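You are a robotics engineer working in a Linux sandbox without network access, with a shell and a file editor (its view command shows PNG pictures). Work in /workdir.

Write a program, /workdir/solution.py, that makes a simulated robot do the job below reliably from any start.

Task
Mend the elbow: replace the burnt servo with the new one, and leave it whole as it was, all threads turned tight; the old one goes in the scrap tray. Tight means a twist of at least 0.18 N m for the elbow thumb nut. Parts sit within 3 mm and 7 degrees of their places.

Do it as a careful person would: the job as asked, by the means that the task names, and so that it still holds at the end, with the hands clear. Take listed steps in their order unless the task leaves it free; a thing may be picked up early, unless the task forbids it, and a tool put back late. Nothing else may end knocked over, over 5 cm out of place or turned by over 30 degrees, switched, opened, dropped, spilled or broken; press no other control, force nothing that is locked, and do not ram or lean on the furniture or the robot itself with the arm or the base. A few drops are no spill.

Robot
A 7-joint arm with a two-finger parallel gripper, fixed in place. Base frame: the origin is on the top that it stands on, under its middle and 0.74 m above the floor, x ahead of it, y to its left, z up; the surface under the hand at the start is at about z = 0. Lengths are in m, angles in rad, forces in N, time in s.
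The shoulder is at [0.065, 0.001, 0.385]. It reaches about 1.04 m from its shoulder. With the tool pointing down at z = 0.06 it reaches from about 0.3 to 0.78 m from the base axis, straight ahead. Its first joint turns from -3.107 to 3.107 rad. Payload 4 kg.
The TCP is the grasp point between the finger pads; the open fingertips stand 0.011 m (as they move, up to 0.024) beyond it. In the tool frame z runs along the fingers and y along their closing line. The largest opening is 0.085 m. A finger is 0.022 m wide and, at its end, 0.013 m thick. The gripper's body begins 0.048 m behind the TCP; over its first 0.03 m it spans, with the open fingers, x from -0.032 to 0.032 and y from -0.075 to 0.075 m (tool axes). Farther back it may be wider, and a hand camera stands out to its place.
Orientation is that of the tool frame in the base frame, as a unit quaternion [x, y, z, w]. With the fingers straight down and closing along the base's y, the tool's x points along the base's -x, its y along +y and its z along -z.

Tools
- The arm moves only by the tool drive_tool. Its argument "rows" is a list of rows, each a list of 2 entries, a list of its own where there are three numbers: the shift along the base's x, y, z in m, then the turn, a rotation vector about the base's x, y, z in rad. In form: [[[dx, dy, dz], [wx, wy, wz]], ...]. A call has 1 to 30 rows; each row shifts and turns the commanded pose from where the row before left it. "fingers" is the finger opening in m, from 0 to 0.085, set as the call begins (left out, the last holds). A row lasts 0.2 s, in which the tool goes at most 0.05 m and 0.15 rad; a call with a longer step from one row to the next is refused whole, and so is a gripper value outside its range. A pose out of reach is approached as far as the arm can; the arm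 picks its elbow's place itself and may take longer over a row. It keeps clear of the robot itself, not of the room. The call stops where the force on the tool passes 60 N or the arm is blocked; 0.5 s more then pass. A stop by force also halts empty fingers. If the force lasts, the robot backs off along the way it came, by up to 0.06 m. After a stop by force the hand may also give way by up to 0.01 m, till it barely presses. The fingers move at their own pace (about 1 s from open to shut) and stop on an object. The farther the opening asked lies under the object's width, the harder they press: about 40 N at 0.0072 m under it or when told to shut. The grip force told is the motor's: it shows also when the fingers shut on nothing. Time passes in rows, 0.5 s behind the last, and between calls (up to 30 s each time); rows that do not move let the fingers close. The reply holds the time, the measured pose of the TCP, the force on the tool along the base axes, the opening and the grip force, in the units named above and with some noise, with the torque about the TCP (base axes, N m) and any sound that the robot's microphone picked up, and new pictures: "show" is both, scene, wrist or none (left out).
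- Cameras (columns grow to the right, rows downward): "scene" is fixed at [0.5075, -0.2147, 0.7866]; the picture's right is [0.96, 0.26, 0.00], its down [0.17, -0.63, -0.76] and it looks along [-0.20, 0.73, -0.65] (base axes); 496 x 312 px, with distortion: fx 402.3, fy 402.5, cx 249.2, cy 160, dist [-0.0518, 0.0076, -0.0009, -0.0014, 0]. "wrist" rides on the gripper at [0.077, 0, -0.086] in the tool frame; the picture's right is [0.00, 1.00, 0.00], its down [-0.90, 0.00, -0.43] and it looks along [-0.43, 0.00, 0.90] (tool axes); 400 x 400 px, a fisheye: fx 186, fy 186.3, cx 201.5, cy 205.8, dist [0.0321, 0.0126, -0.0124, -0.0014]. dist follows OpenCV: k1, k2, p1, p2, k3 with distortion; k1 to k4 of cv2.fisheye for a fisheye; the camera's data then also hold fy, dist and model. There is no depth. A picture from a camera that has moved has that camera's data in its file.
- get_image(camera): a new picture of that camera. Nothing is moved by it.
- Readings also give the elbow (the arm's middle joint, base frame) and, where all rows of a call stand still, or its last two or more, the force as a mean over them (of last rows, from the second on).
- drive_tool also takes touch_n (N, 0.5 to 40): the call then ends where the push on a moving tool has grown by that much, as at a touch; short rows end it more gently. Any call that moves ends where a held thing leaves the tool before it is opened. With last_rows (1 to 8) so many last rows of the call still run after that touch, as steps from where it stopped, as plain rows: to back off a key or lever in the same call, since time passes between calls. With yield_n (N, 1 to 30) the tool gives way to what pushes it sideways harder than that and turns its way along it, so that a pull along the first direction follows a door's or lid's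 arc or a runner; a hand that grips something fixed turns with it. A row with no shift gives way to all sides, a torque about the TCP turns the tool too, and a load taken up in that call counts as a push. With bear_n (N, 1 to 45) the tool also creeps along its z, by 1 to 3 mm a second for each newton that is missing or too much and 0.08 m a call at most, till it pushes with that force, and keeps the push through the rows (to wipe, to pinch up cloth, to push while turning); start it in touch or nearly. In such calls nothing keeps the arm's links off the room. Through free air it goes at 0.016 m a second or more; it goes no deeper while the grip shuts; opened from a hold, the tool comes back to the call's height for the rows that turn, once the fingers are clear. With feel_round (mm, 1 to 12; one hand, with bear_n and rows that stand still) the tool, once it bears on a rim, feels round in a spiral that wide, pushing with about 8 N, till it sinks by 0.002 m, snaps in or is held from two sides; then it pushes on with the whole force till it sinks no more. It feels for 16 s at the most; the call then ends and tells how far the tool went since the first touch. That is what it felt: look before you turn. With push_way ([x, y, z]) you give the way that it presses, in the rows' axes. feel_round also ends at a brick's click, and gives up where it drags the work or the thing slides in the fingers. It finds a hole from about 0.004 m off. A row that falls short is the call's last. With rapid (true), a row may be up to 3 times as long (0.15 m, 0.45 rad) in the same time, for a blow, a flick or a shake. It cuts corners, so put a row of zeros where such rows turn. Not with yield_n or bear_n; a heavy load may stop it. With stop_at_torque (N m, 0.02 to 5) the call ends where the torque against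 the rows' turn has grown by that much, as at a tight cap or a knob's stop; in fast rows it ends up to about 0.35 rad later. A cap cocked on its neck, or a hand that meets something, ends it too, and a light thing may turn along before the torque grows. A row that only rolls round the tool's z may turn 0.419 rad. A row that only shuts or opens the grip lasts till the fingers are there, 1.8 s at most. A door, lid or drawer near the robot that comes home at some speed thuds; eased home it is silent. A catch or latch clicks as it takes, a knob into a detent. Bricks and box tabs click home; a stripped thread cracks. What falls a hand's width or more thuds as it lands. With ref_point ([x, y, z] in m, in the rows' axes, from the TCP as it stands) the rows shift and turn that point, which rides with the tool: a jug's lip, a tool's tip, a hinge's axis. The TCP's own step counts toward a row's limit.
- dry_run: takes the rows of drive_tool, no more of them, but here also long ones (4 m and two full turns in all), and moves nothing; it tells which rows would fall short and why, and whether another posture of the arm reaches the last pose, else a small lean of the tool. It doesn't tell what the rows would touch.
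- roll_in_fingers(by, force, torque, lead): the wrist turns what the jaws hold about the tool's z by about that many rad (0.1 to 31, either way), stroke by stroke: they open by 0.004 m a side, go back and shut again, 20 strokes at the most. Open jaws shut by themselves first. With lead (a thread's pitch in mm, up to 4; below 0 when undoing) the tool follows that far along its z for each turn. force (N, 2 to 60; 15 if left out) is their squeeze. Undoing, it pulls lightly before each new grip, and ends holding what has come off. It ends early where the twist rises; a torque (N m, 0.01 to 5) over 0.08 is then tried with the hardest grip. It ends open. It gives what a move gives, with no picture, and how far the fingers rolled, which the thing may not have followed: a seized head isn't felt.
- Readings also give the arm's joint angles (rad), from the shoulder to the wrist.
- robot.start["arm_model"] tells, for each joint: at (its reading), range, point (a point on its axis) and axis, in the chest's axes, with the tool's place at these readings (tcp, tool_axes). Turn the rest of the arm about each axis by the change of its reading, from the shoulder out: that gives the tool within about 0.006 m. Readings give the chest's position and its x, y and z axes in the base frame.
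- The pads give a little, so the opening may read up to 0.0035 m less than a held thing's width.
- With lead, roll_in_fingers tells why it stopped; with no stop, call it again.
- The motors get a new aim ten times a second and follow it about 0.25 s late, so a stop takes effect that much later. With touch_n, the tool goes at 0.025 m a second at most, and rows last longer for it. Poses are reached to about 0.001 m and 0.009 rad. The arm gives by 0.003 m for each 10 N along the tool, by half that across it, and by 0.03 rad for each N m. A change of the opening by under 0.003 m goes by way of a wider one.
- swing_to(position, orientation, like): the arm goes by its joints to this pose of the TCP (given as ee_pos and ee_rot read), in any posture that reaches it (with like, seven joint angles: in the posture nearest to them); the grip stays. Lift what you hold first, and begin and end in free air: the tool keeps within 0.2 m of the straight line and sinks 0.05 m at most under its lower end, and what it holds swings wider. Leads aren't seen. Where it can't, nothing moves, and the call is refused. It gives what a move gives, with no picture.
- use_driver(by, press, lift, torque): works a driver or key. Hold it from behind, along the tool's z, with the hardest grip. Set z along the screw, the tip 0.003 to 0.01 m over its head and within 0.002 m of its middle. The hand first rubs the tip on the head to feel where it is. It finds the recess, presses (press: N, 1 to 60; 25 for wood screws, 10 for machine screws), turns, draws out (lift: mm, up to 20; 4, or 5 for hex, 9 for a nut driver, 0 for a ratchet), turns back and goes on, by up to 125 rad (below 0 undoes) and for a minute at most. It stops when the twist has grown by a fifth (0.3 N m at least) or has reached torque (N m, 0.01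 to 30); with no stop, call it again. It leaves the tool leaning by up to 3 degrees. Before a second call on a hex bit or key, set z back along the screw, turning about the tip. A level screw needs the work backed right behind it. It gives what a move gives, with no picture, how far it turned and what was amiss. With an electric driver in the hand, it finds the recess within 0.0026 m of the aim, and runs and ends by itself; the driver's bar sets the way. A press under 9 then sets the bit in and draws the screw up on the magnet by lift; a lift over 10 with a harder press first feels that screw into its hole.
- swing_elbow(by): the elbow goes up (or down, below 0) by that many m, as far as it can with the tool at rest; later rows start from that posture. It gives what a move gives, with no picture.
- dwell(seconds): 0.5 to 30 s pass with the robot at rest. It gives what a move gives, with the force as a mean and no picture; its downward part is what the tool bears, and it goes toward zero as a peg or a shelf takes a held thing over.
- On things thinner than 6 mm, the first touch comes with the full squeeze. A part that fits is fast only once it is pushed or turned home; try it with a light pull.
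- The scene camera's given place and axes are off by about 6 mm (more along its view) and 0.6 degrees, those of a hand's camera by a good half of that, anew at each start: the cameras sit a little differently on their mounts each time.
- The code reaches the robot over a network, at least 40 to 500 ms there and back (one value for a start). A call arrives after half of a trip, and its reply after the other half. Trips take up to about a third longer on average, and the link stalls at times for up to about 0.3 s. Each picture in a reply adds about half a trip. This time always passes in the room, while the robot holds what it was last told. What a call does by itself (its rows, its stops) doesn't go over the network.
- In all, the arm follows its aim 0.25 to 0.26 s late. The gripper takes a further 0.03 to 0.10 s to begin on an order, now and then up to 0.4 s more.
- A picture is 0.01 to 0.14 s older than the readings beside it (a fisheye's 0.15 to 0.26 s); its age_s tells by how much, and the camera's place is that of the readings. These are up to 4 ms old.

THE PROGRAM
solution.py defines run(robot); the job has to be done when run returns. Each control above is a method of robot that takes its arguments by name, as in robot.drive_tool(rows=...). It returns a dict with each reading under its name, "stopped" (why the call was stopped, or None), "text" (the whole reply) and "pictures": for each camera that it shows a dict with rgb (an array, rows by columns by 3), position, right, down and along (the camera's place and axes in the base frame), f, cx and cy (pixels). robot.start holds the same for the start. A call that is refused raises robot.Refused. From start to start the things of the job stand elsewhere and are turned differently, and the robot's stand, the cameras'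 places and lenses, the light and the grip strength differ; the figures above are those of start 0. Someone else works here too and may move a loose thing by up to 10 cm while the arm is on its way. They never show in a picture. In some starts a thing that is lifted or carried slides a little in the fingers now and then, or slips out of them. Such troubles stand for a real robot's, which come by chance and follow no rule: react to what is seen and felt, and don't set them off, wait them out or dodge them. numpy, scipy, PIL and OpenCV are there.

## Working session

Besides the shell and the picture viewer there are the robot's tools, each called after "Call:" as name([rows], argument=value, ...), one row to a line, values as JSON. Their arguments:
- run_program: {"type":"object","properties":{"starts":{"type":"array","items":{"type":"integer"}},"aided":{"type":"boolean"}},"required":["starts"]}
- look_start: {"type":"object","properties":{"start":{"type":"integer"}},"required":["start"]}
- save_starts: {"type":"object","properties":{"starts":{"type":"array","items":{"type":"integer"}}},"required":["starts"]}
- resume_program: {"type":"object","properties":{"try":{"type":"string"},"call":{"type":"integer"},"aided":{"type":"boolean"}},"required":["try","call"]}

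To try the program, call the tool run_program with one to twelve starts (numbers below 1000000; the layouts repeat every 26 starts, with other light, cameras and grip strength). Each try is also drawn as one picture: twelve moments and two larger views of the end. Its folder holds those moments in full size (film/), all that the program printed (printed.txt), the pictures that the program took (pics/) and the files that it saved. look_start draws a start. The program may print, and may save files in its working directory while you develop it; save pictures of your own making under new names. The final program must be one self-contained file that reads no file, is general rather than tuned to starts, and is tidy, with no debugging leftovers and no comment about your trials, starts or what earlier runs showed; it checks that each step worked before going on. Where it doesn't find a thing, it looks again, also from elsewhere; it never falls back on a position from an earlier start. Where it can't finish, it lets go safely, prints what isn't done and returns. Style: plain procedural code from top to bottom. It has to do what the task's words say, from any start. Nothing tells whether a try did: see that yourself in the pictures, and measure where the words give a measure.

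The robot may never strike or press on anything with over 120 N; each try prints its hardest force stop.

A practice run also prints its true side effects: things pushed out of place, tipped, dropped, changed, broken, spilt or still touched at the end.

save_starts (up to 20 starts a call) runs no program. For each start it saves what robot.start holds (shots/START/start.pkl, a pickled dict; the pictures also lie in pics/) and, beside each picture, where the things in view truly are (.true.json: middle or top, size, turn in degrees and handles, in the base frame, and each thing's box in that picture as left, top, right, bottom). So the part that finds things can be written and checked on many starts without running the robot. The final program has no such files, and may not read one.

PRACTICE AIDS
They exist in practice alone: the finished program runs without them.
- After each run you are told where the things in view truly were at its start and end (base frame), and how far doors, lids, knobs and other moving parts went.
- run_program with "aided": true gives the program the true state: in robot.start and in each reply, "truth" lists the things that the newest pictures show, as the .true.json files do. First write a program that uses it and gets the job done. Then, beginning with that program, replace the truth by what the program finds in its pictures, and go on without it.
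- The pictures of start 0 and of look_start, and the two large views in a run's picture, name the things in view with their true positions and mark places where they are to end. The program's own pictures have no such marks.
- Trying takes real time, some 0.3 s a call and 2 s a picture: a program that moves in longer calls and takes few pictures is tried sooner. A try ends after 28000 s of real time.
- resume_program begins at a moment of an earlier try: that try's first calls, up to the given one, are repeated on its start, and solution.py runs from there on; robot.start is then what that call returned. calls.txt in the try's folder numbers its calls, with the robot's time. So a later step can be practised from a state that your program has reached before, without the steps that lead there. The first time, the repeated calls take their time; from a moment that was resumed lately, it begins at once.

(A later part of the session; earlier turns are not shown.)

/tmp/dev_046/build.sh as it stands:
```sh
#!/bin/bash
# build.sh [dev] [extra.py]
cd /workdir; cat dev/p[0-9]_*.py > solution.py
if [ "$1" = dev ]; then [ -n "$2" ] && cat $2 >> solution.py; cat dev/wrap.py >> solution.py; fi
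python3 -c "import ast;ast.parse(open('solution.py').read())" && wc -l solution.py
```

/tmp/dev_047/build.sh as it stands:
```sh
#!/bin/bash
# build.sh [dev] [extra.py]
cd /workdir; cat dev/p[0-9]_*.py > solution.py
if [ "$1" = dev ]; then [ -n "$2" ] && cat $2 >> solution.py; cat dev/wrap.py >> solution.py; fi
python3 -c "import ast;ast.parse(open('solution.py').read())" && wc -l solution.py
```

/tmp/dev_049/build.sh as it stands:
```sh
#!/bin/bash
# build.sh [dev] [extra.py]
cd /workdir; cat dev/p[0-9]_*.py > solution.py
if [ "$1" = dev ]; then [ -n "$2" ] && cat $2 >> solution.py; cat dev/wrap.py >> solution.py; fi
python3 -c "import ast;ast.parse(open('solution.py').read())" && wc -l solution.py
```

```bash
cd /workdir; dev/build.sh; cmp solution.py /tmp/solution_049.py && echo same; cat dev/p3_move.py
```

```text
1740 solution.py
same


# ---------------------------------------------------------------- the bench

CELL = 0.0025
MAP_CORNER, MAP_SIZE = np.array([-0.65, -0.45]), (520, 360)
MAP_POINTS = at_height(MAP_CORNER + CELL * grid(*map(np.arange, MAP_SIZE)), 0)
OFF_THE_WALL = MAP_POINTS[:, 1].reshape(MAP_SIZE) < 0.3


def cells_of(job, points):
    """The cells of the bench's map, which lies in the jig's frame, under some points, and the points' heights."""
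    local = apply(inverse(job.jig), points)
    index = np.clip(np.round((local[..., :2] - MAP_CORNER) / CELL).astype(int), 0, np.array(MAP_SIZE) - 1)
    return index[..., 0], index[..., 1], local[..., 2]


def footprint(job, points):
    rows, columns, _ = cells_of(job, points)
    hull = cv2.convexHull(np.c_[columns, rows].astype(np.int32))
    return cv2.fillConvexPoly(np.zeros(MAP_SIZE, np.uint8), hull, 1) > 0


def depth_inside(mask):
    return CELL * cv2.distanceTransform(mask.astype(np.uint8), cv2.DIST_L2, 5)


def things(job, but=None):
    """The shapes and poses of all known things that stand on the bench."""
    known = [(JIG, job.jig), (TRAY_WALLS, job.tray)]
    known += [(part.shape, part.pose) for part in job.parts if part is not but and part is not job.held]
    return [(shape, pose) for shape, pose in known if pose is not None]


def largest_patch(mask, thinnest):
    patches, _ = ndimage.label(ndimage.binary_opening(mask, iterations=thinnest))
    return patches == 1 + np.argmax(np.bincount(patches.ravel(), minlength=2)[1:])


def map_bench(job, views):
    """Map where the bench top is, and where something unknown stands on it."""
    wood, other = np.zeros(MAP_SIZE, bool), np.zeros(MAP_SIZE, bool)
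    for view in views:
        open_view = np.ones_like(view.clear)
        for shape, pose in things(job):
            for piece in shape:
                paint(open_view, view, apply(pose, rims_of(piece)), 0)
        pixels = project(view, apply(job.jig, MAP_POINTS)).reshape(*MAP_SIZE, 2)
        seen = sample(view.clear * cv2.erode(open_view, np.ones((7, 7))), pixels) > 0.99
        is_wood = sample(largest_patch(view.clear * view.colours["wood"] > 0.5, 2).astype(np.float32), pixels) > 0.5
        wood |= seen & is_wood
        other |= seen & ~is_wood
    wood = largest_patch(wood, 3)
    top = footprint(job, apply(job.jig, MAP_POINTS[wood.ravel()]))
    unknown = ndimage.binary_opening(top & other & ~wood, iterations=2)
    unknown = ndimage.binary_fill_holes(ndimage.binary_closing(unknown, iterations=8))
    job.margin = depth_inside(top & OFF_THE_WALL)
    job.unknown = np.where(unknown, np.minimum(0.1 + 0.025 * np.ceil(depth_inside(unknown) / 0.0125), 0.3), 0)


def height_map(job, known):
    heights = job.unknown.copy()
    for shape, pose in known:
        for piece in [piece for piece in shape if piece.z1 > piece.z0]:
            rims = apply(pose, rims_of(piece))
            under = footprint(job, rims)
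            heights[under] = np.maximum(heights[under], round(cells_of(job, rims)[2].max(), 3))
    return heights


def sinking(job, heights, poses, points):
    """For each pose, how far it has to rise till none of its points is under the heights of a map."""
    rows, columns, z = cells_of(job, apply_each(poses, points))
    return np.max(heights[rows, columns] - z, 1)


def room_among(job, known):
    """For each height that occurs, a map of the level distance to whatever stands higher; below 0 inside it."""
    heights = height_map(job, known)
    levels = np.unique(heights)
    gaps = [depth_inside(heights <= level) - depth_inside(heights > level) for level in levels]
    return levels, np.minimum(np.array(gaps) - CELL / 2, 0.1)


def clearance(job, room, poses, points):
    """For each pose, the least level gap between the points that ride on it and the room's things."""
    levels, gaps = room
    rows, columns, heights = cells_of(job, apply_each(np.reshape(poses, (-1, 4, 4)), points))
    return gaps[np.maximum(np.searchsorted(levels, heights, "right") - 1, 0), rows, columns].min(1)


# ---------------------------------------------------------------- moving

FIRST_AXIS = np.array([0.06, 0.0, 0.0])
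SHOULDER = np.array([0.065, 0.0, 0.385])
UPPER_ARM, LOWER_ARM, HAND_LENGTH = 0.421, 0.314, 0.31
ARM_LENGTH = 0.728
MOST_TWIST = 2.8
MAST_BEARING = 1.6
TRUST_IN_READING = 0.4
PAD = 0.015
LOOKOUT = 0.35
STILL = [[0, 0, 0], [0, 0, 0]]


def pointing_down(x=0.0, y=0.0, z=0.0, yaw=0.0, pitch=0.0):
    return frame(x, y, z, yaw, turn=(0, PI + pitch, 0))


def bearing(pose):
    return np.arctan2(pose[..., 1, 3], pose[..., 0, 3] - FIRST_AXIS[0])


def radius(pose):
    return np.hypot(pose[..., 1, 3], pose[..., 0, 3] - FIRST_AXIS[0])


def heading(tool):
    """The yaw that the tool has once its lean is taken out."""
    return np.arctan2(-tool[..., 0, 1] - tool[..., 1, 0], tool[..., 1, 1] - tool[..., 0, 0])


def plumb(tool):
    return pointing_down(*tool[:3, 3], heading(tool))


def twist(tool):
    """About what the last joint reads at this pose; at 0 the hand's camera is on the far side."""
    return wrap(heading(tool) - bearing(tool) + PI)


def hand_over(pose, z, turned=0.0, farthest=0.68):
    """A pose of the hand at a height over a thing, or as near to that as the arm comes with ease."""
    way, out = bearing(pose), np.clip(radius(pose), 0.33, farthest)
    return pointing_down(FIRST_AXIS[0] + out * np.cos(way), out * np.sin(way), z, way - PI + turned)


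def within_reach(tool, pivot=(0, 0, PAD)):
    """The pose, leant outward about the pivot as far as the arm's length demands."""
    about = frame(*apply(tool, pivot), yaw=bearing(tool))
    for lean in np.arange(0, 0.8, 0.004):
        leant = about @ frame(turn=(0, -lean, 0)) @ inverse(about) @ tool
        if np.linalg.norm(apply(leant, [0, 0, -HAND_LENGTH]) - SHOULDER) < ARM_LENGTH:
            break
    return leant


def leans(tools):
    return tools[..., 2, 2] > -0.94


def at_ease(job, tools):
    """Which poses the arm takes with its elbow on top, its wrist over known ground, and no joint near an end."""
    wrists = tools @ frame(z=-HAND_LENGTH)
    length = np.linalg.norm(wrists[:, :3, 3] - SHOULDER, axis=1, keepdims=True)
    line = (wrists[:, :3, 3] - SHOULDER) / length
    side = np.cross(UP, line) / np.linalg.norm(line[:, :2], axis=1, keepdims=True)
    dip = np.arccos(np.clip((LOWER_ARM ** 2 + length ** 2 - UPPER_ARM ** 2) / (2 * LOWER_ARM * length), -1, 1))
    lower_arm = np.cos(dip) * line + np.sin(dip) * np.cross(side, line)
    x, y, z = np.einsum("ni,nij->jn", lower_arm, tools[:, :3, :3])
    bent = (np.sum(np.cross(lower_arm, tools[:, :3, 2]) * side, 1) > 0.15) & (abs(np.arctan2(y, x)) < 2.6)
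    in_line = abs(np.sum(tools[:, :3, 2] * side, 1)) < 0.06
    known = (job.margin[cells_of(job, wrists[:, :3, 3])[:2]] > 0.06) | (radius(wrists) < radius(tools) + 0.03)
    in_reach = (radius(wrists) > 0.26) & (length[:, 0] < ARM_LENGTH - 0.02) & (z > -0.3) & (abs(twist(tools)) < 2.6)
    return (bent | in_line) & known & in_reach


def path(start, goal, joint, step):
    """Poses from start to goal, round the robot's base and turning the way that the last joint allows."""
    swing = wrap(bearing(goal) - bearing(start))
    spin = twist(goal) - joint - wrap(twist(start) - joint)
    spin = wrap(spin) if abs(wrap(spin)) < 0.3 else spin
    lean0, lean1 = (turn_between(plumb(pose), pose) for pose in (start, goal))
    length = distance(start, goal) * (1.6 if abs(swing) > 1 else 1)
    count = int(max(length / step, (abs(spin + swing) + np.linalg.norm(lean1 - lean0)) / 0.13)) + 1
    poses = []
    for share in np.linspace(0, 1, count + 1):
        pose = frame(turn=lean0 + share * (lean1 - lean0)) @ pointing_down(yaw=heading(start) + share * (spin + swing))
        pose[:3, 3] = start[:3, 3] + share * (goal[:3, 3] - start[:3, 3])
        if abs(swing) > 1:
            way, out = bearing(start) + share * swing, radius(start) + share * (radius(goal) - radius(start))
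            pose[:2, 3] = FIRST_AXIS[0] + out * np.cos(way), out * np.sin(way)
        poses.append(pose)
    return poses


def rows_along(poses):
    return [[(b[:3, 3] - a[:3, 3]).tolist(), turn_between(a, b).tolist()] for a, b in zip(poses, poses[1:])]


def last_joint(job):
    return job.reply["joint angles"][6]


def take_reply(job, reply):
    """Note a reply after which the arm's aim is wherever the tool stands."""
    job.reply, job.aim = reply, tool_pose(reply)


def drive(job, goal, step, **options):
    """Send the rows that lead to the goal, and tell why they were stopped, if they were."""
    rows = rows_along(path(job.aim, goal, last_joint(job), step))
    for first in range(0, len(rows), 30):
        take_reply(job, job.robot.drive_tool(rows=rows[first:first + 30], **options))
        if job.reply["stopped"]:
            return job.reply["stopped"]
    return ""


def move(job, goal, step=0.045, **options):
    """Drive the tool to the goal, dipping the elbow past the robot's mast; False if it is stopped or falls short."""
    goal = within_reach(goal, job.grip[:3, 3] if job.held else (0, 0, PAD))
    stopped = drive(job, goal, step, **options)
    for _ in range(2):
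        if "robot's body" in stopped:
            take_reply(job, job.robot.swing_elbow(by=-0.01))
            stopped = drive(job, goal, step, **options)
    if stopped or distance(job.aim, goal) > 0.008 or angle(job.aim, goal) > 0.05:
        return False
    job.aim = frame(*TRUST_IN_READING * (job.aim[:3, 3] - goal[:3, 3])) @ goal
    return True


def route(job, goal):
    """The corners of the lowest way to over the goal that passes over all things. The hand leans only on the spot."""
    points = points_on(hand_shape(job.reply["gripper_width"]) + WRIST)
    if job.held:
        points = np.vstack([points, apply(job.grip, points_on(job.held.shape))])
    heights = cv2.dilate(height_map(job, things(job)), cv2.getStructuringElement(cv2.MORPH_ELLIPSE, (11, 11)))
    stops, corners = [job.aim, *[plumb(pose) for pose in (job.aim, goal) if leans(pose)], goal], []
    for start, end in zip(stops, stops[1:]):
        z = max(min(start[2, 3], LOOKOUT), end[2, 3])
        for _ in range(2):
            way = path(*[within_reach(at_level(pose, z)) for pose in (start, end)], last_joint(job), 0.015)
            z += max(sinking(job, heights, np.array(way), points).max() + 0.018, 0)
        corners += [at_level(pose, max(min(z, LOOKOUT), end[2, 3])) for pose in (start, end)]
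    return corners


def can_reach(job, tool):
    """Whether the arm can come over this pose and go down to it."""
    poses = [job.aim]
    for corner in route(job, raised(tool, 0.06)):
        poses += path(poses[-1], within_reach(corner), last_joint(job), 1)[:0:-4][::-1]
    return "would fall short" not in job.robot.dry_run(rows=rows_along([*poses, tool]))["text"]


def set_fingers(job, opening):
    job.reply = job.robot.drive_tool(rows=[STILL], fingers=opening)


def holds(job):
    return abs(job.reply["gripper_width"] - job.width + 0.001) < 0.004


def at_level(pose, z):
    return raised(pose, z - pose[2, 3])


def rise(job, z):
    """Go straight up to a height, unless the tool is there already."""
    return job.aim[2, 3] > z - 0.001 or move(job, at_level(job.aim, z))


def lift_out(job):
    """Draw the held part gently off what it stands on. False if it is left behind."""
    lifted = move(job, raised(job.aim, job.held.lead + 0.004), step=0.003, touch_n=15)
    if holds(job) and not lifted:
        raise RuntimeError(f"the {job.held.name} doesn't come free")
    return lifted


def lift_elbow(job):
    """Bring the arm's elbow back on top; it drifts sideways while the hand turns."""
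    plane = frame(*FIRST_AXIS, yaw=bearing(job.aim @ frame(z=-HAND_LENGTH)))
    if abs(apply(inverse(plane), job.reply["elbow"])[1]) > 0.1:
        take_reply(job, job.robot.swing_elbow(by=0.3))


def ready_arm(job):
    """Raise the empty hand, and if the shoulder or the wrist is folded over, swing the arm into its usual posture."""
    if not rise(job, LOOKOUT + 0.01):
        raise RuntimeError("the hand can't rise")
    first, *_, sixth, _ = job.reply["joint angles"]
    if abs(wrap(first - bearing(job.aim))) > PI / 2 or sixth < 0:
        move(job, hand_over(job.aim, LOOKOUT + 0.07, np.clip(twist(job.aim), -1.5, 1.5), farthest=0.38))
        usual = [float(bearing(job.aim)), 0.2, 0, 1.6, 0, 1.35, float(twist(job.aim))]
        take_reply(job, job.robot.swing_to(position=job.reply["ee_pos"], orientation=job.reply["ee_rot"], like=usual))


def travel(job, goal):
    """Go up, across and down to the goal, feeling for anything in the way over the last stretch."""
    first, *corners = route(job, goal)
    if job.held and first[2, 3] > job.aim[2, 3] + 0.01 and not lift_out(job):
        return False
    if not rise(job, first[2, 3]):
        return False
    for corner in corners:
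        arrived = move(job, corner)
        if not (arrived and job.held and corner is corners[-1]):
            lift_elbow(job)
        if not arrived:
            return False
    over = corners[-1][2, 3] - goal[2, 3]
    if over > 0.055 and not move(job, raised(goal, 0.04)):
        return False
    return over < 0.001 or move(job, goal, step=0.02, touch_n=4)


def look(job):
    job.reply = job.robot.drive_tool(rows=[STILL], show="wrist")
    return view_of(job.reply, "wrist", job.mount, holding=job.held is not None)
```

```bash
cd /workdir; sed -n 780,800p runs/029_start189/log.txt | cut -c1-220; echo ......; sed -n 1258,1280p runs/029_start189/log.txt | cut -c1-220; cat runs/029_start189/printed.txt | tail -5 | cut -c1-300
```

```text
  < confirm back nut True (-0.1 50.1 94.2 y-0.0 t0.0) TRUE (0.4 49.2 94.5 y-11.9 t0.1) tilt 0 shares [0.83]
> check_tray burnt servo
  > find_tray 
    #563 t1948 drive 2  (0.8 47.8 222.2 y-46.8 t0.2) F [0.6, -0.1, 0.2] w44.4 q7 -2.96 el 0.69  
    #564 t1954 drive 29  (237.6 65.3 219.9 y168.1 t0.1) F [0.4, -1.4, -0.3] w44.4 q7 0.03 el 0.59  
    #565 t1955 drive 1 {'show': 'wrist'} (237.8 65.5 220.2 y168.0 t0.3) F [0.0, -0.6, 1.2] w44.4 q7 0.02 el 0.59  
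    < sight_tray True (273.3 56.1 -0.0 y21.5 t0.1) [0.46, 0.47]
  #566 t1956 drive 1 {'show': 'wrist'} (237.8 65.5 220.3 y168.0 t0.3) F [-0.6, -0.5, 0.6] w44.4 q7 0.02 el 0.59  
  < confirm burnt servo True (224.7 60.5 16.7 y-58.9 t89.0) TRUE (246.4 60.8 15.8 y-44.9 t0.1) tilt 90 shares [0.74]
  > grasp burnt servo
    > drag burnt servo
      #567 t1958 drive 1 {'fingers': 0} (237.8 65.5 220.1 y168.0 t0.3) F [0.5, 0.4, -0.2] w0.0 q7 0.02 el 0.59  mean force: [-0.01, -0.21, 0.32]
      #569 t1959 drive 1  (242.6 62.5 221.4 y165.1 t0.2) F [0.6, 0.3, 0.3] w0.0 q7 -0.02 el 0.58  
      #570 t1961 drive 3  (240.6 62.6 108.2 y165.1 t0.2) F [0.8, -0.6, -0.9] w0.0 q7 -0.02 el 0.54  
      #571 t1963 drive 3 {'touch_n': 4} (241.8 62.0 67.2 y165.1 t0.2) F [0.3, -0.5, -0.6] w0.0 q7 -0.00 el 0.51  
      #572 t1966 drive 12 {'touch_n': 3} (242.6 62.1 52.0 y165.1 t0.2) F [-1.4, -0.2, 1.9] w0.0 q7 -0.00 el 0.51 STOP stopped in row 11: the force on the tool changed by as much as was ask 
      #573 t1970 drive 18 {'bear_n': 6, 'push_way': [0, 0, -1]} (226.6 89.4 52.0 y165.1 t0.4) F [1.6, -1.9, 5.6] w0.0 q7 -0.03 el 0.53  
      #574 t1971 drive 4  (225.2 92.5 107.2 y165.1 t0.2) F [-0.1, -0.5, -0.5] w0.0 q7 -0.04 el 0.56  
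      #575 t1973 drive 1 {'fingers': 0.06} (225.3 92.5 107.1 y165.1 t0.2) F [-0.5, 0.3, -0.3] w60.1 q7 -0.04 el 0.56  mean force: [0.07, 0.21, -0.02]
      #576 t1973 drive 1 {'show': 'wrist'} (225.3 92.5 107.1 y165.1 t0.2) F [-0.2, 0.6, -0.5] w60.1 q7 -0.04 el 0.56  
      > find burnt servo
......
> put_on back nut
> check_tray burnt servo
  > find_tray 
    #917 t3016 drive 3  (233.1 86.7 218.4 y-177.9 t6.0) F [-1.0, -0.4, 0.3] w62.0 q7 0.17 el 0.55  
    #918 t3018 drive 3  (238.9 62.8 221.2 y168.3 t0.2) F [0.4, 0.0, -0.1] w62.0 q7 -0.02 el 0.58  
    #919 t3018 drive 1 {'show': 'wrist'} (238.0 63.1 220.2 y168.3 t0.1) F [-1.6, -0.6, -0.7] w62.0 q7 -0.02 el 0.58  
    < sight_tray True (271.1 61.1 -0.0 y20.6 t0.1) [0.39, 0.42]
  #920 t3020 drive 1 {'show': 'wrist'} (238.7 62.4 220.7 y168.3 t0.1) F [-0.2, 0.4, -0.3] w62.0 q7 -0.02 el 0.58  
  < confirm burnt servo True (213.8 87.4 16.6 y-94.7 t87.5) TRUE (236.5 86.3 15.8 y-44.9 t0.1) tilt 90 shares [0.7]
  > grasp burnt servo
    > drag burnt servo
      #921 t3022 drive 1 {'fingers': 0} (238.9 62.4 220.8 y168.3 t0.1) F [-0.1, -0.8, 0.1] w0.2 q7 -0.02 el 0.58  mean force: [-0.13, 0.05, 0.08]
      #923 t3026 drive 16  (231.6 82.1 221.1 y-89.9 t17.2) F [-0.1, 0.8, -0.9] w0.2 q7 1.76 el 0.55  
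      #924 t3028 drive 3  (232.8 81.7 111.8 y-89.9 t17.3) F [0.4, 0.1, 0.3] w0.2 q7 1.79 el 0.50  
      #925 t3030 drive 3 {'touch_n': 4} (231.0 80.9 69.6 y-89.9 t17.2) F [-0.3, 1.0, 0.6] w0.2 q7 1.81 el 0.48  
      #926 t3033 drive 12 {'touch_n': 3} (230.5 80.8 54.3 y-89.9 t17.2) F [0.5, 0.2, 0.9] w0.2 q7 1.81 el 0.47 STOP stopped in row 11: the force on the tool changed by as much as was ask 
      #927 t3037 drive 18 {'bear_n': 6, 'push_way': [0, 0, -1]} (223.0 113.5 54.3 y-90.0 t17.0) F [1.3, -0.5, 6.0] w0.2 q7 1.76 el 0.49  
      #928 t3038 drive 4  (221.8 115.5 108.8 y-90.0 t17.1) F [0.3, -0.1, 0.4] w0.2 q7 1.74 el 0.52  
      #929 t3040 drive 1 {'fingers': 0.06} (222.1 115.9 108.0 y-89.9 t17.1) F [0.8, 0.3, 0.2] w59.9 q7 1.74 el 0.52  mean force: [0.1, -0.03, -0.01]
      #930 t3040 drive 1 {'show': 'wrist'} (222.1 115.9 108.1 y-89.9 t17.1) F [1.1, 0.3, 0.3] w59.9 q7 1.74 el 0.52  
      > find burnt servo
        #931 t3042 drive 3  (220.1 114.9 217.8 y-90.0 t17.1) F [-0.1, 0.1, -0.7] w59.9 q7 1.71 el 0.57  
        #932 t3046 drive 16  (205.3 122.8 218.2 y172.6 t0.2) F [0.5, 1.0, 0.1] w59.9 q7 -0.01 el 0.63  
Going over it once more, as the burnt servo is nowhere to be seen.
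Stopped, as the burnt servo is nowhere to be seen. Not done: put the burnt servo in the scrap tray.
calls 1139 cpu 885
```

```bash
cd /workdir; cat dev/p4_find.py
```

```text
# ---------------------------------------------------------------- finding things

def seat_of(job, part):
    return job.jig @ frame(*part.seat)


def on_seat(job, part, height):
    """Whether the part is in line with its seat and at most so far over it."""
    if part.pose is None:
        return False
    x, y, z = (inverse(seat_of(job, part)) @ part.pose)[:3, 3]
    turned = 0 if part.screwed else angle(seat_of(job, part), part.pose)
    return np.hypot(x, y) < 0.0025 and -0.005 < z < height and turned < 0.06


def has_fallen(part):
    return part.pose is not None and tilt(part.pose) > 0.1


def middle_of(part):
    return apply(part.pose, part.middle)


def on_bench(job, part):
    return part.pose is not None and not has_fallen(part) and cells_of(job, part.pose[:3, 3])[2] < 0.005


def colour_inside(views, shape, pose):
    """How much of the shape's own colour shows just inside the rim of its top."""
    body = shape[0]
    points = apply(pose, at_height(body.outline - 0.003 * body.normals, body.z1 - 0.002))
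    pixels = [(view, project(view, points)) for view in views]
    return (sum(sample(view.clear * view.colours[body.colour], at).sum() for view, at in pixels)
            / max(sum(sample(view.clear, at).sum() for view, at in pixels), 0.3 * len(points)))


def measure(job, part, views, pose):
    """The part's exact pose near the given one, and the share of its edges that the pictures bear out."""
    others, colour = things(job, but=part), part.shape[0].colour
    if tilt(pose) > 0.1:
        leeway = [0.003, 0.003, 0.001, 0.03, 0.03, 0.08]
        pose, share, _ = fit(views, part.in_full, pose, leeway, frame(*apply(pose, part.middle)), others)
        return pose, share * (agreement(views, part.shape, pose[None], -0.001)[0] > 0.28)
    engaged = distance(pose, seat_of(job, part)) < 0.012
    leeway = [0.0005, 0.0005, 0.003, 0.01, 0.01, 0.04] if engaged else [0.003, 0.003, 0, 0, 0, 0.08]
    pose, share, _ = fit(views, part.shape, pose, leeway, others=others)
    if len(part.alike) > 1:
        turned = [pose @ frame(yaw=yaw) for yaw in part.alike]
        tint = [sum(sample(view.colours[colour], project(view, apply(each, part.marks))).mean() for view in views)
                for each in turned]
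        if np.min(tint) < tint[np.argmin(np.abs(part.alike))] - 0.2 * len(views):
            pose, share, _ = fit(views, part.shape, turned[np.argmin(tint)], leeway, others=others)
    if part.shape is HORN:
        pose = by_pins(views[-1], pose)
    return pose, share * (colour_inside(views, part.shape, pose) > 0.4)


def confirm(job, part, views, pose=None, least=0.43):
    """Whether the pictures show the part about at its last pose, or at the given one; if so, note it exactly."""
    pose, share = measure(job, part, views, part.pose if pose is None else pose)
    if share > least:
        part.pose = pose
    return share > least


def places_for(job, part, views, highest):
    """Where the part may lie: in plain sight on the bench or on a thing up to some height, where its colour shows."""
    heights = height_map(job, things(job, but=part))
    if part.pose is None:
        heights[(job.unknown > 0) & (job.unknown < 0.16)] = 0
    usable = (np.indices(MAP_SIZE) % 2 == 0).all(0) & (job.margin > 0) & (heights < highest)
    places = apply(job.jig, (MAP_POINTS + heights.reshape(-1, 1) * UP)[usable.ravel()])
    places = places[np.linalg.norm(places - FIRST_AXIS, axis=1) > 0.2]
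    for other in job.parts:
        both_dark = {part.shape[0].colour, other.shape[0].colour} <= {"dark", "scorched"}
        if both_dark and other is not part and other.pose is not None:
            places = places[np.linalg.norm(places - middle_of(other), axis=1) > 0.5 * other.size[0] + 0.008]
    places = places[showing(views, part.shape[0].colour, places + part.middle[2] * UP)]
    tops, in_sight = places[:, None] + part.shape[0].z1 * UP, np.zeros(len(places), bool)
    for view in views:
        rays = tops + np.linspace(0, 1, 80)[:, None] * (camera_pose(view)[:3, 3] - tops)
        rows, columns, z = cells_of(job, rays)
        in_sight |= np.all(z > heights[rows, columns], 1)
    return places[in_sight]


def as_it_pointed(part, pose, was):
    """The bridge looks the same from both ends: it is taken to point as nearly as may be the way that it did."""
    reversed_ends = part.shape is BRIDGE and was is not None and pose[:3, 1] @ was[:3, 1] < 0
    return pose @ frame(yaw=PI) if reversed_ends else pose


def search(job, part, views):
    """Whether the pictures show the part standing upright somewhere; if so, note the likeliest pose."""
    places, finds = places_for(job, part, views, 0.03), []
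    turns = [0] if part.round else np.arange(0, 2 * PI, PI / 15)
    was = 0 if part.pose is None else yaw_of(part.pose)
    for _ in range(4):
        pose, score = best_match(views, part.shape, spread(places, yaws(was + np.array(turns))))
        if score < 0.5:
            break
        places = places[np.linalg.norm(places - pose[:3, 3], axis=1) > 0.015]
        pose, share = measure(job, part, views, as_it_pointed(part, pose, part.pose))
        score = np.mean([agreement([view], part.shape, pose[None]) for view in views])
        if share > 0.55:
            finds.append((share + score - (0 if part.pose is None else distance(pose, part.pose)), pose))
    if finds:
        part.pose = max(finds, key=lambda find: find[0])[1]
    return bool(finds)


def lookouts(job, near):
    """Poses of the hand from which to search: over the given pose first, then along the whole bench."""
    close = hand_over(near, 0.22)
    room = clearance(job, room_among(job, things(job)), raised(close, -0.03), points_on(hand_shape(0.085)))[0]
    yield close if room > 0.02 else hand_over(near, LOOKOUT)
    for pose in (near, job.jig, job.jig @ frame(-0.25, -0.05), job.jig @ frame(0.3, -0.05)):
        for turned in (0, PI / 2, -PI / 2):
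            yield hand_over(pose, LOOKOUT, turned, farthest=0.6)


def centred(part):
    return shifted(part.shape, *-part.middle)


def postures(part, count):
    """Poses of the part's middle as it lies on any of its sides, turned to some count of directions."""
    sides = [frame(z=part.size[2] / 2)]
    sides += [frame(z=part.size[1 - k] / 2, turn=PI / 2 * np.eye(3)[k]) for k in (0, 1) if part.size[1 - k] < 0.06]
    return np.concatenate([yaws(np.arange(count) * PI / count) @ side for side in sides])


def glimpse(job, part, view, ruled_out, within):
    """The pose of the part's middle that best explains a picture, whichever way up it lies, or None."""
    places = places_for(job, part, [view], 0.098)
    if part.pose is not None:
        places = places[np.linalg.norm(places[:, :2] - middle_of(part)[:2], axis=1) < within]
    for place in ruled_out:
        places = places[np.linalg.norm(places[:, :2] - place[:2], axis=1) > 0.025]
    pose, score = best_match([view], centred(part), spread(places, postures(part, 6 if part.size.max() < 0.06 else 18)))
    return pose if score > 0.45 else None


def look_round(job, part):
    """Pictures of the place where a part is thought to be, from three sides and as close as there is room for."""
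    heights, views = cv2.dilate(height_map(job, things(job)), np.ones((13, 13))), []
    place, over, hand = middle_of(part), max(0.11, part.size.max()), points_on(hand_shape(0.085) + hand_shape(0))
    for turned in np.sign(last_joint(job) + 1e-6) * np.array([2.1, 0, -2.1]):
        tool = within_reach(hand_over(frame(*place), place[2] + over, turned, 1) @ frame(0.04), (-0.04, 0, over))
        tool = raised(tool, max(sinking(job, heights, tool[None], hand)[0] + 0.025, 0))
        if travel(job, tool):
            views.append(look(job))
    return views


def climb(job, part, views, middles, heights=None):
    """Better poses of the part's middle by ever smaller shifts and turns; given a map of heights, lying flat on it."""
    random, shape, count = np.random.default_rng(0), centred(part), len(middles)
    for step in np.geomspace(0.012, 0.001, 14):
        shifts, turns = random.normal(0, step, (2, count, 70, 3)) * random.random((2, count, 70, 1))
        turns *= max(2 / part.size.max(), 30) * (np.ones(3) if heights is None else UP)
        trials = np.repeat(middles, 70, 0)
        trials[:, :3, :3] = Rotation.from_rotvec(turns.reshape(-1, 3)).as_matrix() @ trials[:, :3, :3]
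        trials[:, :3, 3] += shifts.reshape(-1, 3)
        trials[::70] = middles
        if heights is not None:
            trials[:, 2, 3] += sinking(job, heights, trials, points_on(shape))
        scores = agreement(views, shape, trials, -0.001).reshape(count, 70)
        middles = trials[70 * np.arange(count) + np.argmax(scores, 1)]
    return middles[np.argsort(-scores.max(1))]


def aslant(part, views, guess):
    """The two likeliest poses of the part's middle near a guess, if it may be propped up on something."""
    steps, slopes = np.linspace(-0.03, 0.03, 7), np.linspace(-0.9, 0.9, 13)
    turns = [frame(yaw=yaw_of(guess), turn=slope * axis) for slope in slopes for axis in np.eye(3)[:2]]
    poses = spread(guess[:3, 3] + grid(steps, steps, np.arange(-0.01, 0.07, 0.01)), np.array(turns))
    return poses[np.argsort(-scores_of(views, centred(part), poses))[:2]]


def marks_seen(views, part, pose):
    """Above 0 if metal shows where the part's pins would be seen at this pose, below 0 if none does."""
    points, total = apply(pose, part.marks - 0.002 * UP), 0
    for view in views if len(points) else []:
        pixels = project(view, points)
        seen = sample(view.clear, pixels) * ~hidden(points, camera_pose(view)[:3, 3], [(part.shape[:1], pose)])
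        total += np.mean(seen * (sample(cv2.dilate(view.colours[part.metal], np.ones((2, 2))), pixels) - 0.3))
    return total / len(views)


def overlap(points, known):
    """How deep some points lie in the bench or in one of the known things."""
    deepest = 0
    for shape, pose in known:
        local = apply(inverse(pose), points)
        for piece in shape:
            depths = [depth_in(piece, local), piece.z1 - local[:, 2], local[:, 2] - piece.z0]
            deepest = max(deepest, np.min(depths, 0).max())
    return deepest


def likelihood(job, part, views, pose):
    """The part's exact pose near the given one, whichever way up, and how much speaks for it: about 1 to 2 if true."""
    others, body = things(job, but=part), points_on(part.shape)
    leeway = [0.003, 0.003, 0.002, 0.05, 0.05, 0.1]
    pose, share, _ = fit(views, part.in_full, pose, leeway, frame(*apply(pose, part.middle)), others)
    afloat = -sinking(job, height_map(job, others), pose[None], body)[0]
    sunk = max(-cells_of(job, apply(pose, body))[2].min(), overlap(apply(pose, body), others))
    score = 1.4 * share + 0.6 * agreement(views, part.shape, pose[None], -0.001)[0] + marks_seen(views, part, pose)
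    score -= min(40 * max(afloat, 0), 0.3) + 100 * max(sunk - 0.0015, 0)
    return pose, score + 0.1 * (abs(pose[2, :3]).max() > 0.995) - 0.02 * tilt(pose)


def is_blue(views, part, pose):
    points = apply(pose, at_height(part.shape[0].outline, part.middle[2] / 2))
    return max(sample(view.colours["blue"], project(view, points)).mean() for view in views) > 0.1


def is_taken(job, part, place):
    """Whether another part of the same kind is known to be at that place."""
    twins = [other for other in job.parts if other is not part and other.shape is part.shape]
    return any(other.pose is not None and np.linalg.norm(middle_of(other) - place) < 0.013 for other in twins)


def pose_from(job, part, views, guess):
    """The part's pose, whichever way up it lies, from pictures taken round a guess; None if it isn't there."""
    heights = cv2.erode(height_map(job, things(job, but=part)) * (job.unknown == 0), np.ones((3, 3)))
    seeds = frame(*guess[:2, 3], guess[2, 3] - part.size.min() / 2, yaw_of(guess)) @ postures(part, 4)
    flat = [climb(job, part, views, side, heights)[0] for side in np.split(seeds, len(seeds) // 4)]
    free = climb(job, part, views, np.concatenate([seeds, aslant(part, views, guess)]))
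    results = []
    for middle, flip in product([*flat, *free[:3]], PI * np.eye(4, 3)):
        turned = [middle @ frame(turn=flip) @ frame(*-part.middle) @ frame(yaw=yaw) for yaw in part.alike]
        results.append(likelihood(job, part, views, max(turned, key=lambda pose: marks_seen(views, part, pose))))
    for pose, _ in sorted(results, key=lambda result: -result[1])[:4]:
        results += [likelihood(job, part, views, frame(*0.005 * way) @ pose) for way in NORMALS[::4]]
    pose, score = max(results, key=lambda result: result[1])
    colour = np.mean([agreement([view], part.shape, pose[None], -0.001) for view in views])
    other_servo = part.metal == "brass" and is_blue(views, part, pose) != (part.shape is SERVO)
    if score + colour < 1.68 or other_servo or is_taken(job, part, apply(pose, part.middle)):
        return None
    if tilt(pose) > 0.1:
        return pose
    level = frame(*pose[:3, 3], yaw_of(pose))
    sunk = sinking(job, heights, level[None], points_on(part.shape))[0]
    return measure(job, part, views, raised(level, sunk if abs(sunk) < 0.003 else 0))[0]


def find(job, part):
    """Find a part that is not where it was thought to be, and see how it lies."""
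    was, ruled_out = part.pose, []
    for tool in lookouts(job, job.jig if was is None else was):
        if not travel(job, tool):
            continue
        view = look(job)
        fell_back = was is not None and distance(was, seat_of(job, part)) < 0.06
        if fell_back and confirm(job, part, [view], seat_of(job, part), 0.6):
            return
        for within in (0.15, 2):
            guess = glimpse(job, part, view, ruled_out, within)
            if guess is None:
                continue
            part.pose = guess @ frame(*-part.middle)
            views = look_round(job, part)
            part.pose = pose_from(job, part, views, guess) if views else None
            if part.pose is not None:
                part.pose = as_it_pointed(part, part.pose, was)
                return
            part.pose = was
            ruled_out.append(guess[:3, 3])
    part.pose = None
    raise RuntimeError(f"the {part.name} is nowhere to be seen")


def relocate(job, part):
    """See where a part stands that the hand has just left."""
    views = [look(job)]
    if has_fallen(part) or not (confirm(job, part, views) or search(job, part, views)):
        find(job, part)


def sight_tray(job, views):
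    """Whether the pictures show the tray; if so, note its pose."""
    places = apply(job.jig, grid(np.arange(-0.7, 0.7, 0.008), np.arange(-0.5, 0.5, 0.008), [0]))
    places = places[showing(views, "red", places + 0.02 * UP)]
    pose, score = best_match(views, TRAY, spread(places, yaws(np.arange(0, PI, PI / 15))), slack=0.005)
    if score > 0.45:
        guesses = [pose] if job.tray is None else [pose, job.tray]
        fits = [fit(views, TRAY, guess, [0.004, 0.004, 0, 0, 0, 0.06]) for guess in guesses]
        job.tray = max(fits, key=lambda result: result[1])[0]
    return score > 0.45


def find_tray(job):
    for tool in lookouts(job, job.jig if job.tray is None else job.tray):
        if travel(job, tool) and sight_tray(job, [look(job)]):
            return
    raise RuntimeError("the scrap tray is nowhere to be seen")


def sight_elbow(views, whole):
    """The jig's rough pose and how sure it is, from the orange forearm and what lies around it."""
    places = grid(np.arange(-0.9, 1, 0.008), np.arange(-0.95, 0.95, 0.008), [0])
    places = places[showing(views, "orange", places + 0.08 * UP)]
    pose, score = best_match(views, shifted(whole, -0.065, 0, 0), spread(places, yaws(np.arange(0, 2 * PI, PI / 18))))
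    return (None, 0) if pose is None else (pose @ frame(-0.065), score)


def calibrate(job, views, whole):
    """Fit the jig's pose and the error of the hand camera's mount to pictures taken at several yaws."""
    leeway = [0.005, 0.005, 0.0007, 0.002, 0.002, 0.03, 0.004, 0.004, 0.006, 0.008, 0.008, 0.008]
    job.jig, share, job.mount = fit(views, whole, job.jig, leeway, radii=(5, 4, 3, 2, 1.5, 1.5))
    for view in views:
        view.mount = job.mount
    return share > 0.6


def views_from(job, tools):
    return [look(job) for tool in tools if move(job, tool)]


def find_elbow(job, whole):
    """Find the elbow with the fixed camera or by looking around, and return pictures of it from above."""
    first = bearing(job.aim)
    for swing in (0, 0, 0.6, -0.6, 1.2, -1.2, 1.8, -1.8):
        job.reply = job.robot.drive_tool(rows=[STILL], show="both")
        sights = [sight_elbow([view_of(job.reply, camera, job.mount)], whole) for camera in ("scene", "wrist")]
        for pose, score in sorted(sights, key=lambda sight: -sight[1]):
            if score > 0.2:
                turns = np.sign(last_joint(job) + 1e-6) * np.array([PI / 2, 0, -PI / 2])
                views = views_from(job, [hand_over(pose, LOOKOUT, turned, farthest=0.62) for turned in turns])
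                job.jig, score = sight_elbow(views, whole)
                if len(views) > 1 and score > 0.25 and calibrate(job, views, whole):
                    return views, turns[::-1]
        move(job, hand_over(frame(*FIRST_AXIS, yaw=first + swing) @ frame(0.45), LOOKOUT + 0.01))
    raise RuntimeError("the elbow is nowhere to be seen")


def survey(job):
    """Find the elbow, the tray and the new servo, and map the bench."""
    *fitted, new_servo = job.parts
    whole = JIG + [piece for part in fitted for piece in shifted(part.shape, *part.seat)]
    set_fingers(job, 0.085)
    ready_arm(job)
    high, turns = find_elbow(job, whole)
    tools = [hand_over(job.jig, z, turned, farthest=0.7) for z, turned in zip((0.17, 0.2, 0.16), turns)]
    close = views_from(job, tools)
    if not calibrate(job, high + close, whole):
        raise RuntimeError("the elbow doesn't look as the leaflet shows it")
    for part in fitted:
        part.pose, part.placed = seat_of(job, part), True
    map_bench(job, high + close)
    if not sight_tray(job, high):
        find_tray(job)
    if not search(job, new_servo, high):
        find(job, new_servo)
    map_bench(job, high + close)
```

```bash
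cd /workdir; ls runs/049_start310 runs/049_start310/pics | head -30; cat runs/049_start310/printed.txt | tail -5 | cut -c1-300; cat dev/extra_drop.py; cat dev/build.sh
```

```text
runs/049_start310:
calls.txt
film
film.png
pics
printed.txt
solution.py

runs/049_start310/pics:
000_scene.json
000_scene.png
000_wrist.json
000_wrist.png
003_scene.json
003_scene.png
003_wrist.json
003_wrist.png
006_wrist.json
006_wrist.png
008_wrist.json
008_wrist.png
011_wrist.json
011_wrist.png
014_wrist.json
014_wrist.png
016_wrist.json
016_wrist.png
019_wrist.json
019_wrist.png
026_wrist.json
Done: the new servo is in, both nuts are tight, and the burnt servo is in the tray.
# practice only: now and then open the fingers in the middle of a carry, to exercise the recovery
_move, _D = move, SimpleNamespace(rng=None, count={})
def move(job, goal, step=0.045, **options):
    if job.held and not options and holds(job) and job.aim[2, 3] > 0.085:
        _D.rng = _D.rng or np.random.default_rng(int(abs(job.jig[0, 3]) * 1e8))
        name = job.held.name
        chance = (0.12 if job.held.screwed else 0.5 if "servo" in name else 0.25) * 0.3 ** _D.count.get(name, 0)
        if _D.rng.random() < chance and sum(_D.count.values()) < 5:
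            _D.count[name] = _D.count.get(name, 0) + 1
            rows = rows_along(path(job.aim, within_reach(goal, job.grip[:3, 3]), last_joint(job), step))
            k = _D.rng.integers(0, min(len(rows), 29) + 1)
            _log("DROP", name)
            if k: job.robot.drive_tool(rows=rows[:k])
            job.robot.drive_tool(rows=(rows[k:k + 2] + [STILL])[:2], fingers=min(job.width + 0.02, 0.085))
            take_reply(job, job.robot.drive_tool(rows=[STILL], fingers=0))
            return False
    return _move(job, goal, step, **options)
#!/bin/bash
# build.sh [dev] [extra.py]
cd /workdir; cat dev/p[0-9]_*.py > solution.py
if [ "$1" = dev ]; then [ -n "$2" ] && cat $2 >> solution.py; cat dev/wrap.py >> solution.py; fi
python3 -c "import ast;ast.parse(open('solution.py').read())" && wc -l solution.py
```

```bash
cd /workdir; ls runs/049_start310/pics | tail -12; cat dev/strip.py; grep -n "drag burnt" runs/*/log.txt | cut -c1-100
```

```text
338_wrist.json
338_wrist.png
340_wrist.json
340_wrist.png
345_wrist.json
345_wrist.png
361_wrist.json
361_wrist.png
364_wrist.json
364_wrist.png
365_wrist.json
365_wrist.png
"""strip.py RUN FROM COUNT: the program's own pictures from a number on"""
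import cv2, numpy as np, glob, json, sys
fs = [f for f in sorted(glob.glob(f'/workdir/runs/{sys.argv[1]}/pics/*_wrist.png')) if int(f.split('/')[-1].split('_')[0]) >= int(sys.argv[2])][:int(sys.argv[3])]
ims = []
for f in fs:
    im = cv2.resize(cv2.imread(f)[:330], None, fx=.75, fy=.75, interpolation=cv2.INTER_AREA); cv2.putText(im, f.split('/')[-1][:3], (5, 20), 0, .6, (0, 255, 0), 2); ims.append(im)
while len(ims) % 5: ims.append(ims[0] * 0)
cv2.imwrite('/workdir/pics/t.png', np.vstack([np.hstack(ims[i:i + 5]) for i in range(0, len(ims), 5)]))
runs/029_start189/log.txt:790:    > drag burnt servo
runs/029_start189/log.txt:1268:    > drag burnt servo
```

```bash
cd /workdir; cat dev/p1_model.py | sed -n 1,240p
```

```text
"""Replace the burnt servo of the elbow joint with the new one."""
from itertools import product
from types import SimpleNamespace

import cv2
import numpy as np
from scipy import ndimage
from scipy.spatial.transform import Rotation

PI = np.pi
UP = np.array([0.0, 0.0, 1.0])
SIDES = (-1, 1)


# ---------------------------------------------------------------- poses

def frame(x=0.0, y=0.0, z=0.0, yaw=0.0, turn=(0, 0, 0)):
    """A 4 x 4 pose: turned by a rotation vector, then about z, then shifted."""
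    pose = np.eye(4)
    pose[:3, :3] = (Rotation.from_rotvec([0, 0, yaw]) * Rotation.from_rotvec(turn)).as_matrix()
    pose[:3, 3] = x, y, z
    return pose


def apply(pose, points):
    return np.asarray(points, float) @ pose[:3, :3].T + pose[:3, 3]


def apply_each(poses, points):
    return points @ poses[:, :3, :3].transpose(0, 2, 1) + poses[:, None, :3, 3]


def inverse(pose):
    return np.linalg.inv(pose)


def raised(pose, by):
    return frame(z=by) @ pose


def wrap(angle):
    return (angle + PI) % (2 * PI) - PI


def yaw_of(pose):
    return np.arctan2(-pose[..., 0, 1], pose[..., 1, 1])


def tilt(pose):
    return np.arccos(np.clip(pose[..., 2, 2], -1, 1))


def turned_about(point, turn):
    return frame(*point, turn=turn) @ frame(*-np.asarray(point))


def turn_between(a, b):
    return Rotation.from_matrix(b[:3, :3] @ a[:3, :3].T).as_rotvec()


def distance(a, b):
    return np.linalg.norm(a[:3, 3] - b[:3, 3])


def angle(a, b):
    return np.linalg.norm(turn_between(a, b))


def grid(*axes):
    return np.stack(np.meshgrid(*axes, indexing="ij"), -1).reshape(-1, len(axes))


# ---------------------------------------------------------------- shapes

ANGLES = np.radians(np.arange(0, 360, 15))
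NORMALS = np.stack([np.cos(ANGLES), np.sin(ANGLES)], 1)


def disc(radius, x=0.0, y=0.0):
    return [(x, y, radius)]


def block(x0, x1, y0, y1, radius=0.5):
    x0, x1, y0, y1 = *sorted([x0, x1]), *sorted([y0, y1])
    return [(x, y, radius) for x in (x0 + radius, x1 - radius) for y in (y0 + radius, y1 - radius)]


def solid(circles, z0, z1, colour=None, rims="top"):
    """An upright prism over the hull of some circles (x, y, radius), all given in mm.

    rims names the outlines that show as edges; a solid without height is a hole's mouth or a mark.
    """
    circles = np.array(circles, float) / 1000
    fine = np.linspace(0, 2 * PI, 181)
    ways = np.stack([np.cos(fine), np.sin(fine)], 1)
    outer = circles[np.argmax(ways @ circles[:, :2].T + circles[:, 2], 1)]
    hull = outer[:, :2] + outer[:, 2:] * ways
    length = np.r_[0, np.cumsum(np.linalg.norm(np.diff(hull, axis=0), axis=1))]
    count = int(np.clip(length[-1] / 0.002, 12, 120))
    at = (np.arange(count) + 0.5) * length[-1] / count
    facing = np.interp(at, length, fine)
    return SimpleNamespace(
        outline=np.stack([np.interp(at, length, hull[:, k]) for k in (0, 1)], 1),
        normals=np.stack([np.cos(facing), np.sin(facing)], 1),
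        corners=circles[:, :2] + circles[:, 2:] * np.sign(circles[:, :2]) * 0.7,
        reach=np.max(NORMALS @ circles[:, :2].T + circles[:, 2], 1),
        z0=z0 / 1000, z1=z1 / 1000, colour=colour, rims=rims)


def shifted(shape, x, y, z):
    return [SimpleNamespace(**{**vars(piece), "outline": piece.outline + [x, y], "z0": piece.z0 + z,
                               "z1": piece.z1 + z, "reach": piece.reach + NORMALS @ [x, y]}) for piece in shape]


def at_height(points, z):
    return np.c_[points, np.full(len(points), z)]


def rims_of(piece):
    return np.vstack([at_height(piece.outline, piece.z0), at_height(piece.outline, piece.z1)])


def points_on(shape):
    """A thin cloud of points over the shape's faces."""
    points = []
    for piece in [piece for piece in shape if piece.z1 > piece.z0]:
        rims, middle = rims_of(piece), np.r_[piece.outline.mean(0), 0]
        levels = np.linspace(piece.z0, piece.z1, 2 + int((piece.z1 - piece.z0) / 0.025))
        points += [at_height(piece.outline[::4], z) for z in levels]
        points.append(((rims - middle) * [0.5, 0.5, 1] + middle)[::8])
    return np.vstack(points)


def depth_in(piece, points):
    """How far points lie inside the outline of a solid."""
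    return np.min(piece.reach - points[:, :2] @ NORMALS.T, 1)


def finger_reach(opening):
    """How far the fingertips stand beyond the TCP."""
    return np.interp(opening, [0.02, 0.036, 0.045, 0.06, 0.085], [0.0241, 0.0231, 0.0218, 0.0189, 0.0107])


def hand_shape(opening):
    """Fingers, knuckles, body and camera in the tool frame."""
    half, tip = 500 * opening, 1000 * finger_reach(opening)
    shape = [solid(block(-11, 11, s * half, s * (half + 13)), tip - 45, tip) for s in SIDES]
    shape += [solid(block(-19, 19, s * (half + 2), s * (half + 35)), -70, tip - 44) for s in SIDES]
    shape += [solid(block(-15, 15, s * 45, s * 75), -90, -34) for s in SIDES]
    shape += [solid(block(-8, 8, s * (half + 13), s * (half + 42)), -50, tip - 31) for s in SIDES]
    return shape + [solid(block(-36, 36, -66, 66, 20), -140, -50), solid(block(40, 102, -22, 22, 8), -130, -70)]


WRIST = [solid(disc(50), -330, -150)]
JIG = [
    solid(block(-170, 149.7, -69.7, 69.7), 0, 11.8),
    solid([(-140, 0, 16), (0, 0, 22)], 12, 21.8, "white"),
    solid([(-114.8, 0, 5.8), (-60.2, 0, 5.8)], 21.8, 21.8),
    solid([(0, -50, 12), (0, 50, 12)], 12, 21.8),
    solid(block(-37.3, 15.3, -16, 16), 22, 35.8, rims=""),
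    solid(block(-34.3, 12.6, -13.2, 13.2), 35.8, 35.8),
    solid(block(103, 116.4, -20, 20), 12, 71, rims=""),
    *[solid(block(103, 116.4, 16 * s, 20 * s), 71, 79.5) for s in SIDES],
    *[solid(disc(7, 0, 50 * s), 22, 84) for s in SIDES],
    *[solid(disc(3, 0, 50 * s), 84, 103, rims="") for s in SIDES],
    *[solid(disc(3.5, x, 58.2 * s), 11.8, 11.8) for x in (-158.6, 138.3) for s in SIDES]]
SERVO = [
    solid(block(-22.4, 22.4, -12.2, 12.2, 1), 1, 34.4, "dark", "top foot"),
    solid(block(-22.4, 22.4, -12.2, 12.2, 1), 30.8, 30.8),
    solid(disc(8, 11), 34.4, 37, rims=""),
    solid(disc(2.8, 11), 37, 44),
    *[solid(disc(1.3, 19.3 * s, 9.4 * t), 34.9, 34.9) for s in SIDES for t in SIDES]]
BURNT_SERVO = [SimpleNamespace(**{**vars(SERVO[0]), "colour": "scorched"}), *SERVO[1:]]
SERVO_SIDES = [
    solid(block(-22.4, 22.4, -12.2, 12.2, 1), 5.5, 30, rims="foot corners"),
    solid(block(-15.5, 15.5, -12.2, 12.2), 14.5, 27.3, rims="top foot corners")]
PIN = 0.009
HORN = [
    solid(disc(13.8), 1, 12, "red", "top foot"),
    *[solid(disc(2.2, 0, 9 * s), 12, 19.6) for s in SIDES]]
FOREARM = [
    solid([(-50, 0, 13), (85, 0, 13)], 0.6, 12, "orange", "top foot"),
    solid(disc(17.8, -50), 0.6, 12, "orange", "top foot"),
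    solid([(-10.2, 0, 3.3), (40.2, 0, 3.3)], 12, 12),
    solid(disc(3.9, 85.3), 12, 12),
    solid(disc(4.7, -50), 12, 23),
    *[solid(disc(2.5, -50, 9.1 * s), 12, 12) for s in SIDES]]
BRIDGE = [
    solid([(0, -50, 12.9), (0, 50, 12.9)], 0, 10, "grey", "top foot"),
    solid(disc(5.5), 10, 10),
    *[solid(disc(3.5, 0, 50 * s), 10, 10) for s in SIDES]]
NUT = [
    solid(disc(13.5), 3.8, 15, "dark", "top foot"),
    solid(disc(8), 0, 3.8, rims=""),
    solid(disc(5), 15, 15),
    solid(disc(2.7), 15, 15)]
TRAY = [solid(block(-70, 70, -55, 55, 9), 3, 35, "red")]
TRAY_WALLS = [
    solid(block(-70, 70, -55, 55), 0, 4),
    *[solid(block(-70, 70, 51 * s, 55 * s), 0, 35) for s in SIDES],
    *[solid(block(66 * s, 70 * s, -55, 55), 0, 35) for s in SIDES]]


def new_part(name, shape, seat, rise, grips, lead, spots=(), marks=(), metal="steel", alike=(0,), sides=(),
             screwed=False):
    """A part and how it is handled; lengths are given in mm.

    seat: its place on the jig; rise: the TCP's height over its foot in a grip; grips: the hand's yaw
    against the part and the width there; lead: how far over the seat it begins to engage;
    spots: where else than at its middle it can be gripped;
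    alike: turns that leave its outline the same; marks: the tips of its metal pins, which tell these apart;
    sides: further edges that show when it has fallen over.
    """
    body = np.vstack([rims_of(piece) for piece in shape if piece.colour])
    return SimpleNamespace(
        name=name, shape=shape, middle=(body.min(0) + body.max(0)) / 2, size=np.ptp(body, axis=0),
        seat=np.array(seat) / 1000, rise=rise / 1000, lead=lead / 1000, spots=np.array([(0, 0), *spots]) / 1000,
        grips=[(yaw, width / 1000) for yaw, width in grips], marks=np.reshape(marks, (-1, 3)) / 1000,
        metal=metal, alike=alike, in_full=[*shape, *sides], screwed=screwed, round=len(shape[0].corners) == 1,
        pose=None, placed=False)


def new_parts():
    """The nuts, bridge, forearm, horn and burnt servo in the order of taking off, then the new servo."""
    across, along, all_round = (PI / 2, -PI / 2), (0, PI), np.arange(8) * PI / 4
    servo = dict(seat=(-11, 0, 22), rise=42, lead=14, marks=[(11, 0, 44)], metal="brass", alike=(0, PI),
                 sides=SERVO_SIDES, grips=[*product(across, [45]), *product(along, [24.4])])
    return [
        *[new_part(name, NUT, (0, y, 94), 26.5, product(all_round, [27.4]), 9, screwed=True)
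          for name, y in (("front nut", -50), ("back nut", 50))],
        new_part("bridge", BRIDGE, (0, 0, 84), 26, product(across, [26]), 19, spots=product([0], (-44, -22, 22, 44))),
        new_part("forearm", FOREARM, (50, 0, 71), 25.5, product(along, [26]), 9,
                 spots=product((-20, 20, 45, 70), [0]), marks=[(-50, 0, 23)]),
        new_part("horn", HORN, (0, 0, 59), 26, product(all_round + PI / 2, [28]), 7,
                 marks=[(0, 9, 19.6), (0, -9, 19.6)], alike=np.radians(np.arange(-90, 90, 4))),
        new_part("burnt servo", BURNT_SERVO, **servo),
        new_part("new servo", SERVO, **servo)]
```

```bash
cd /workdir; python3 dev/strip.py 049_start310 330 10
```

```text
(no output)
```

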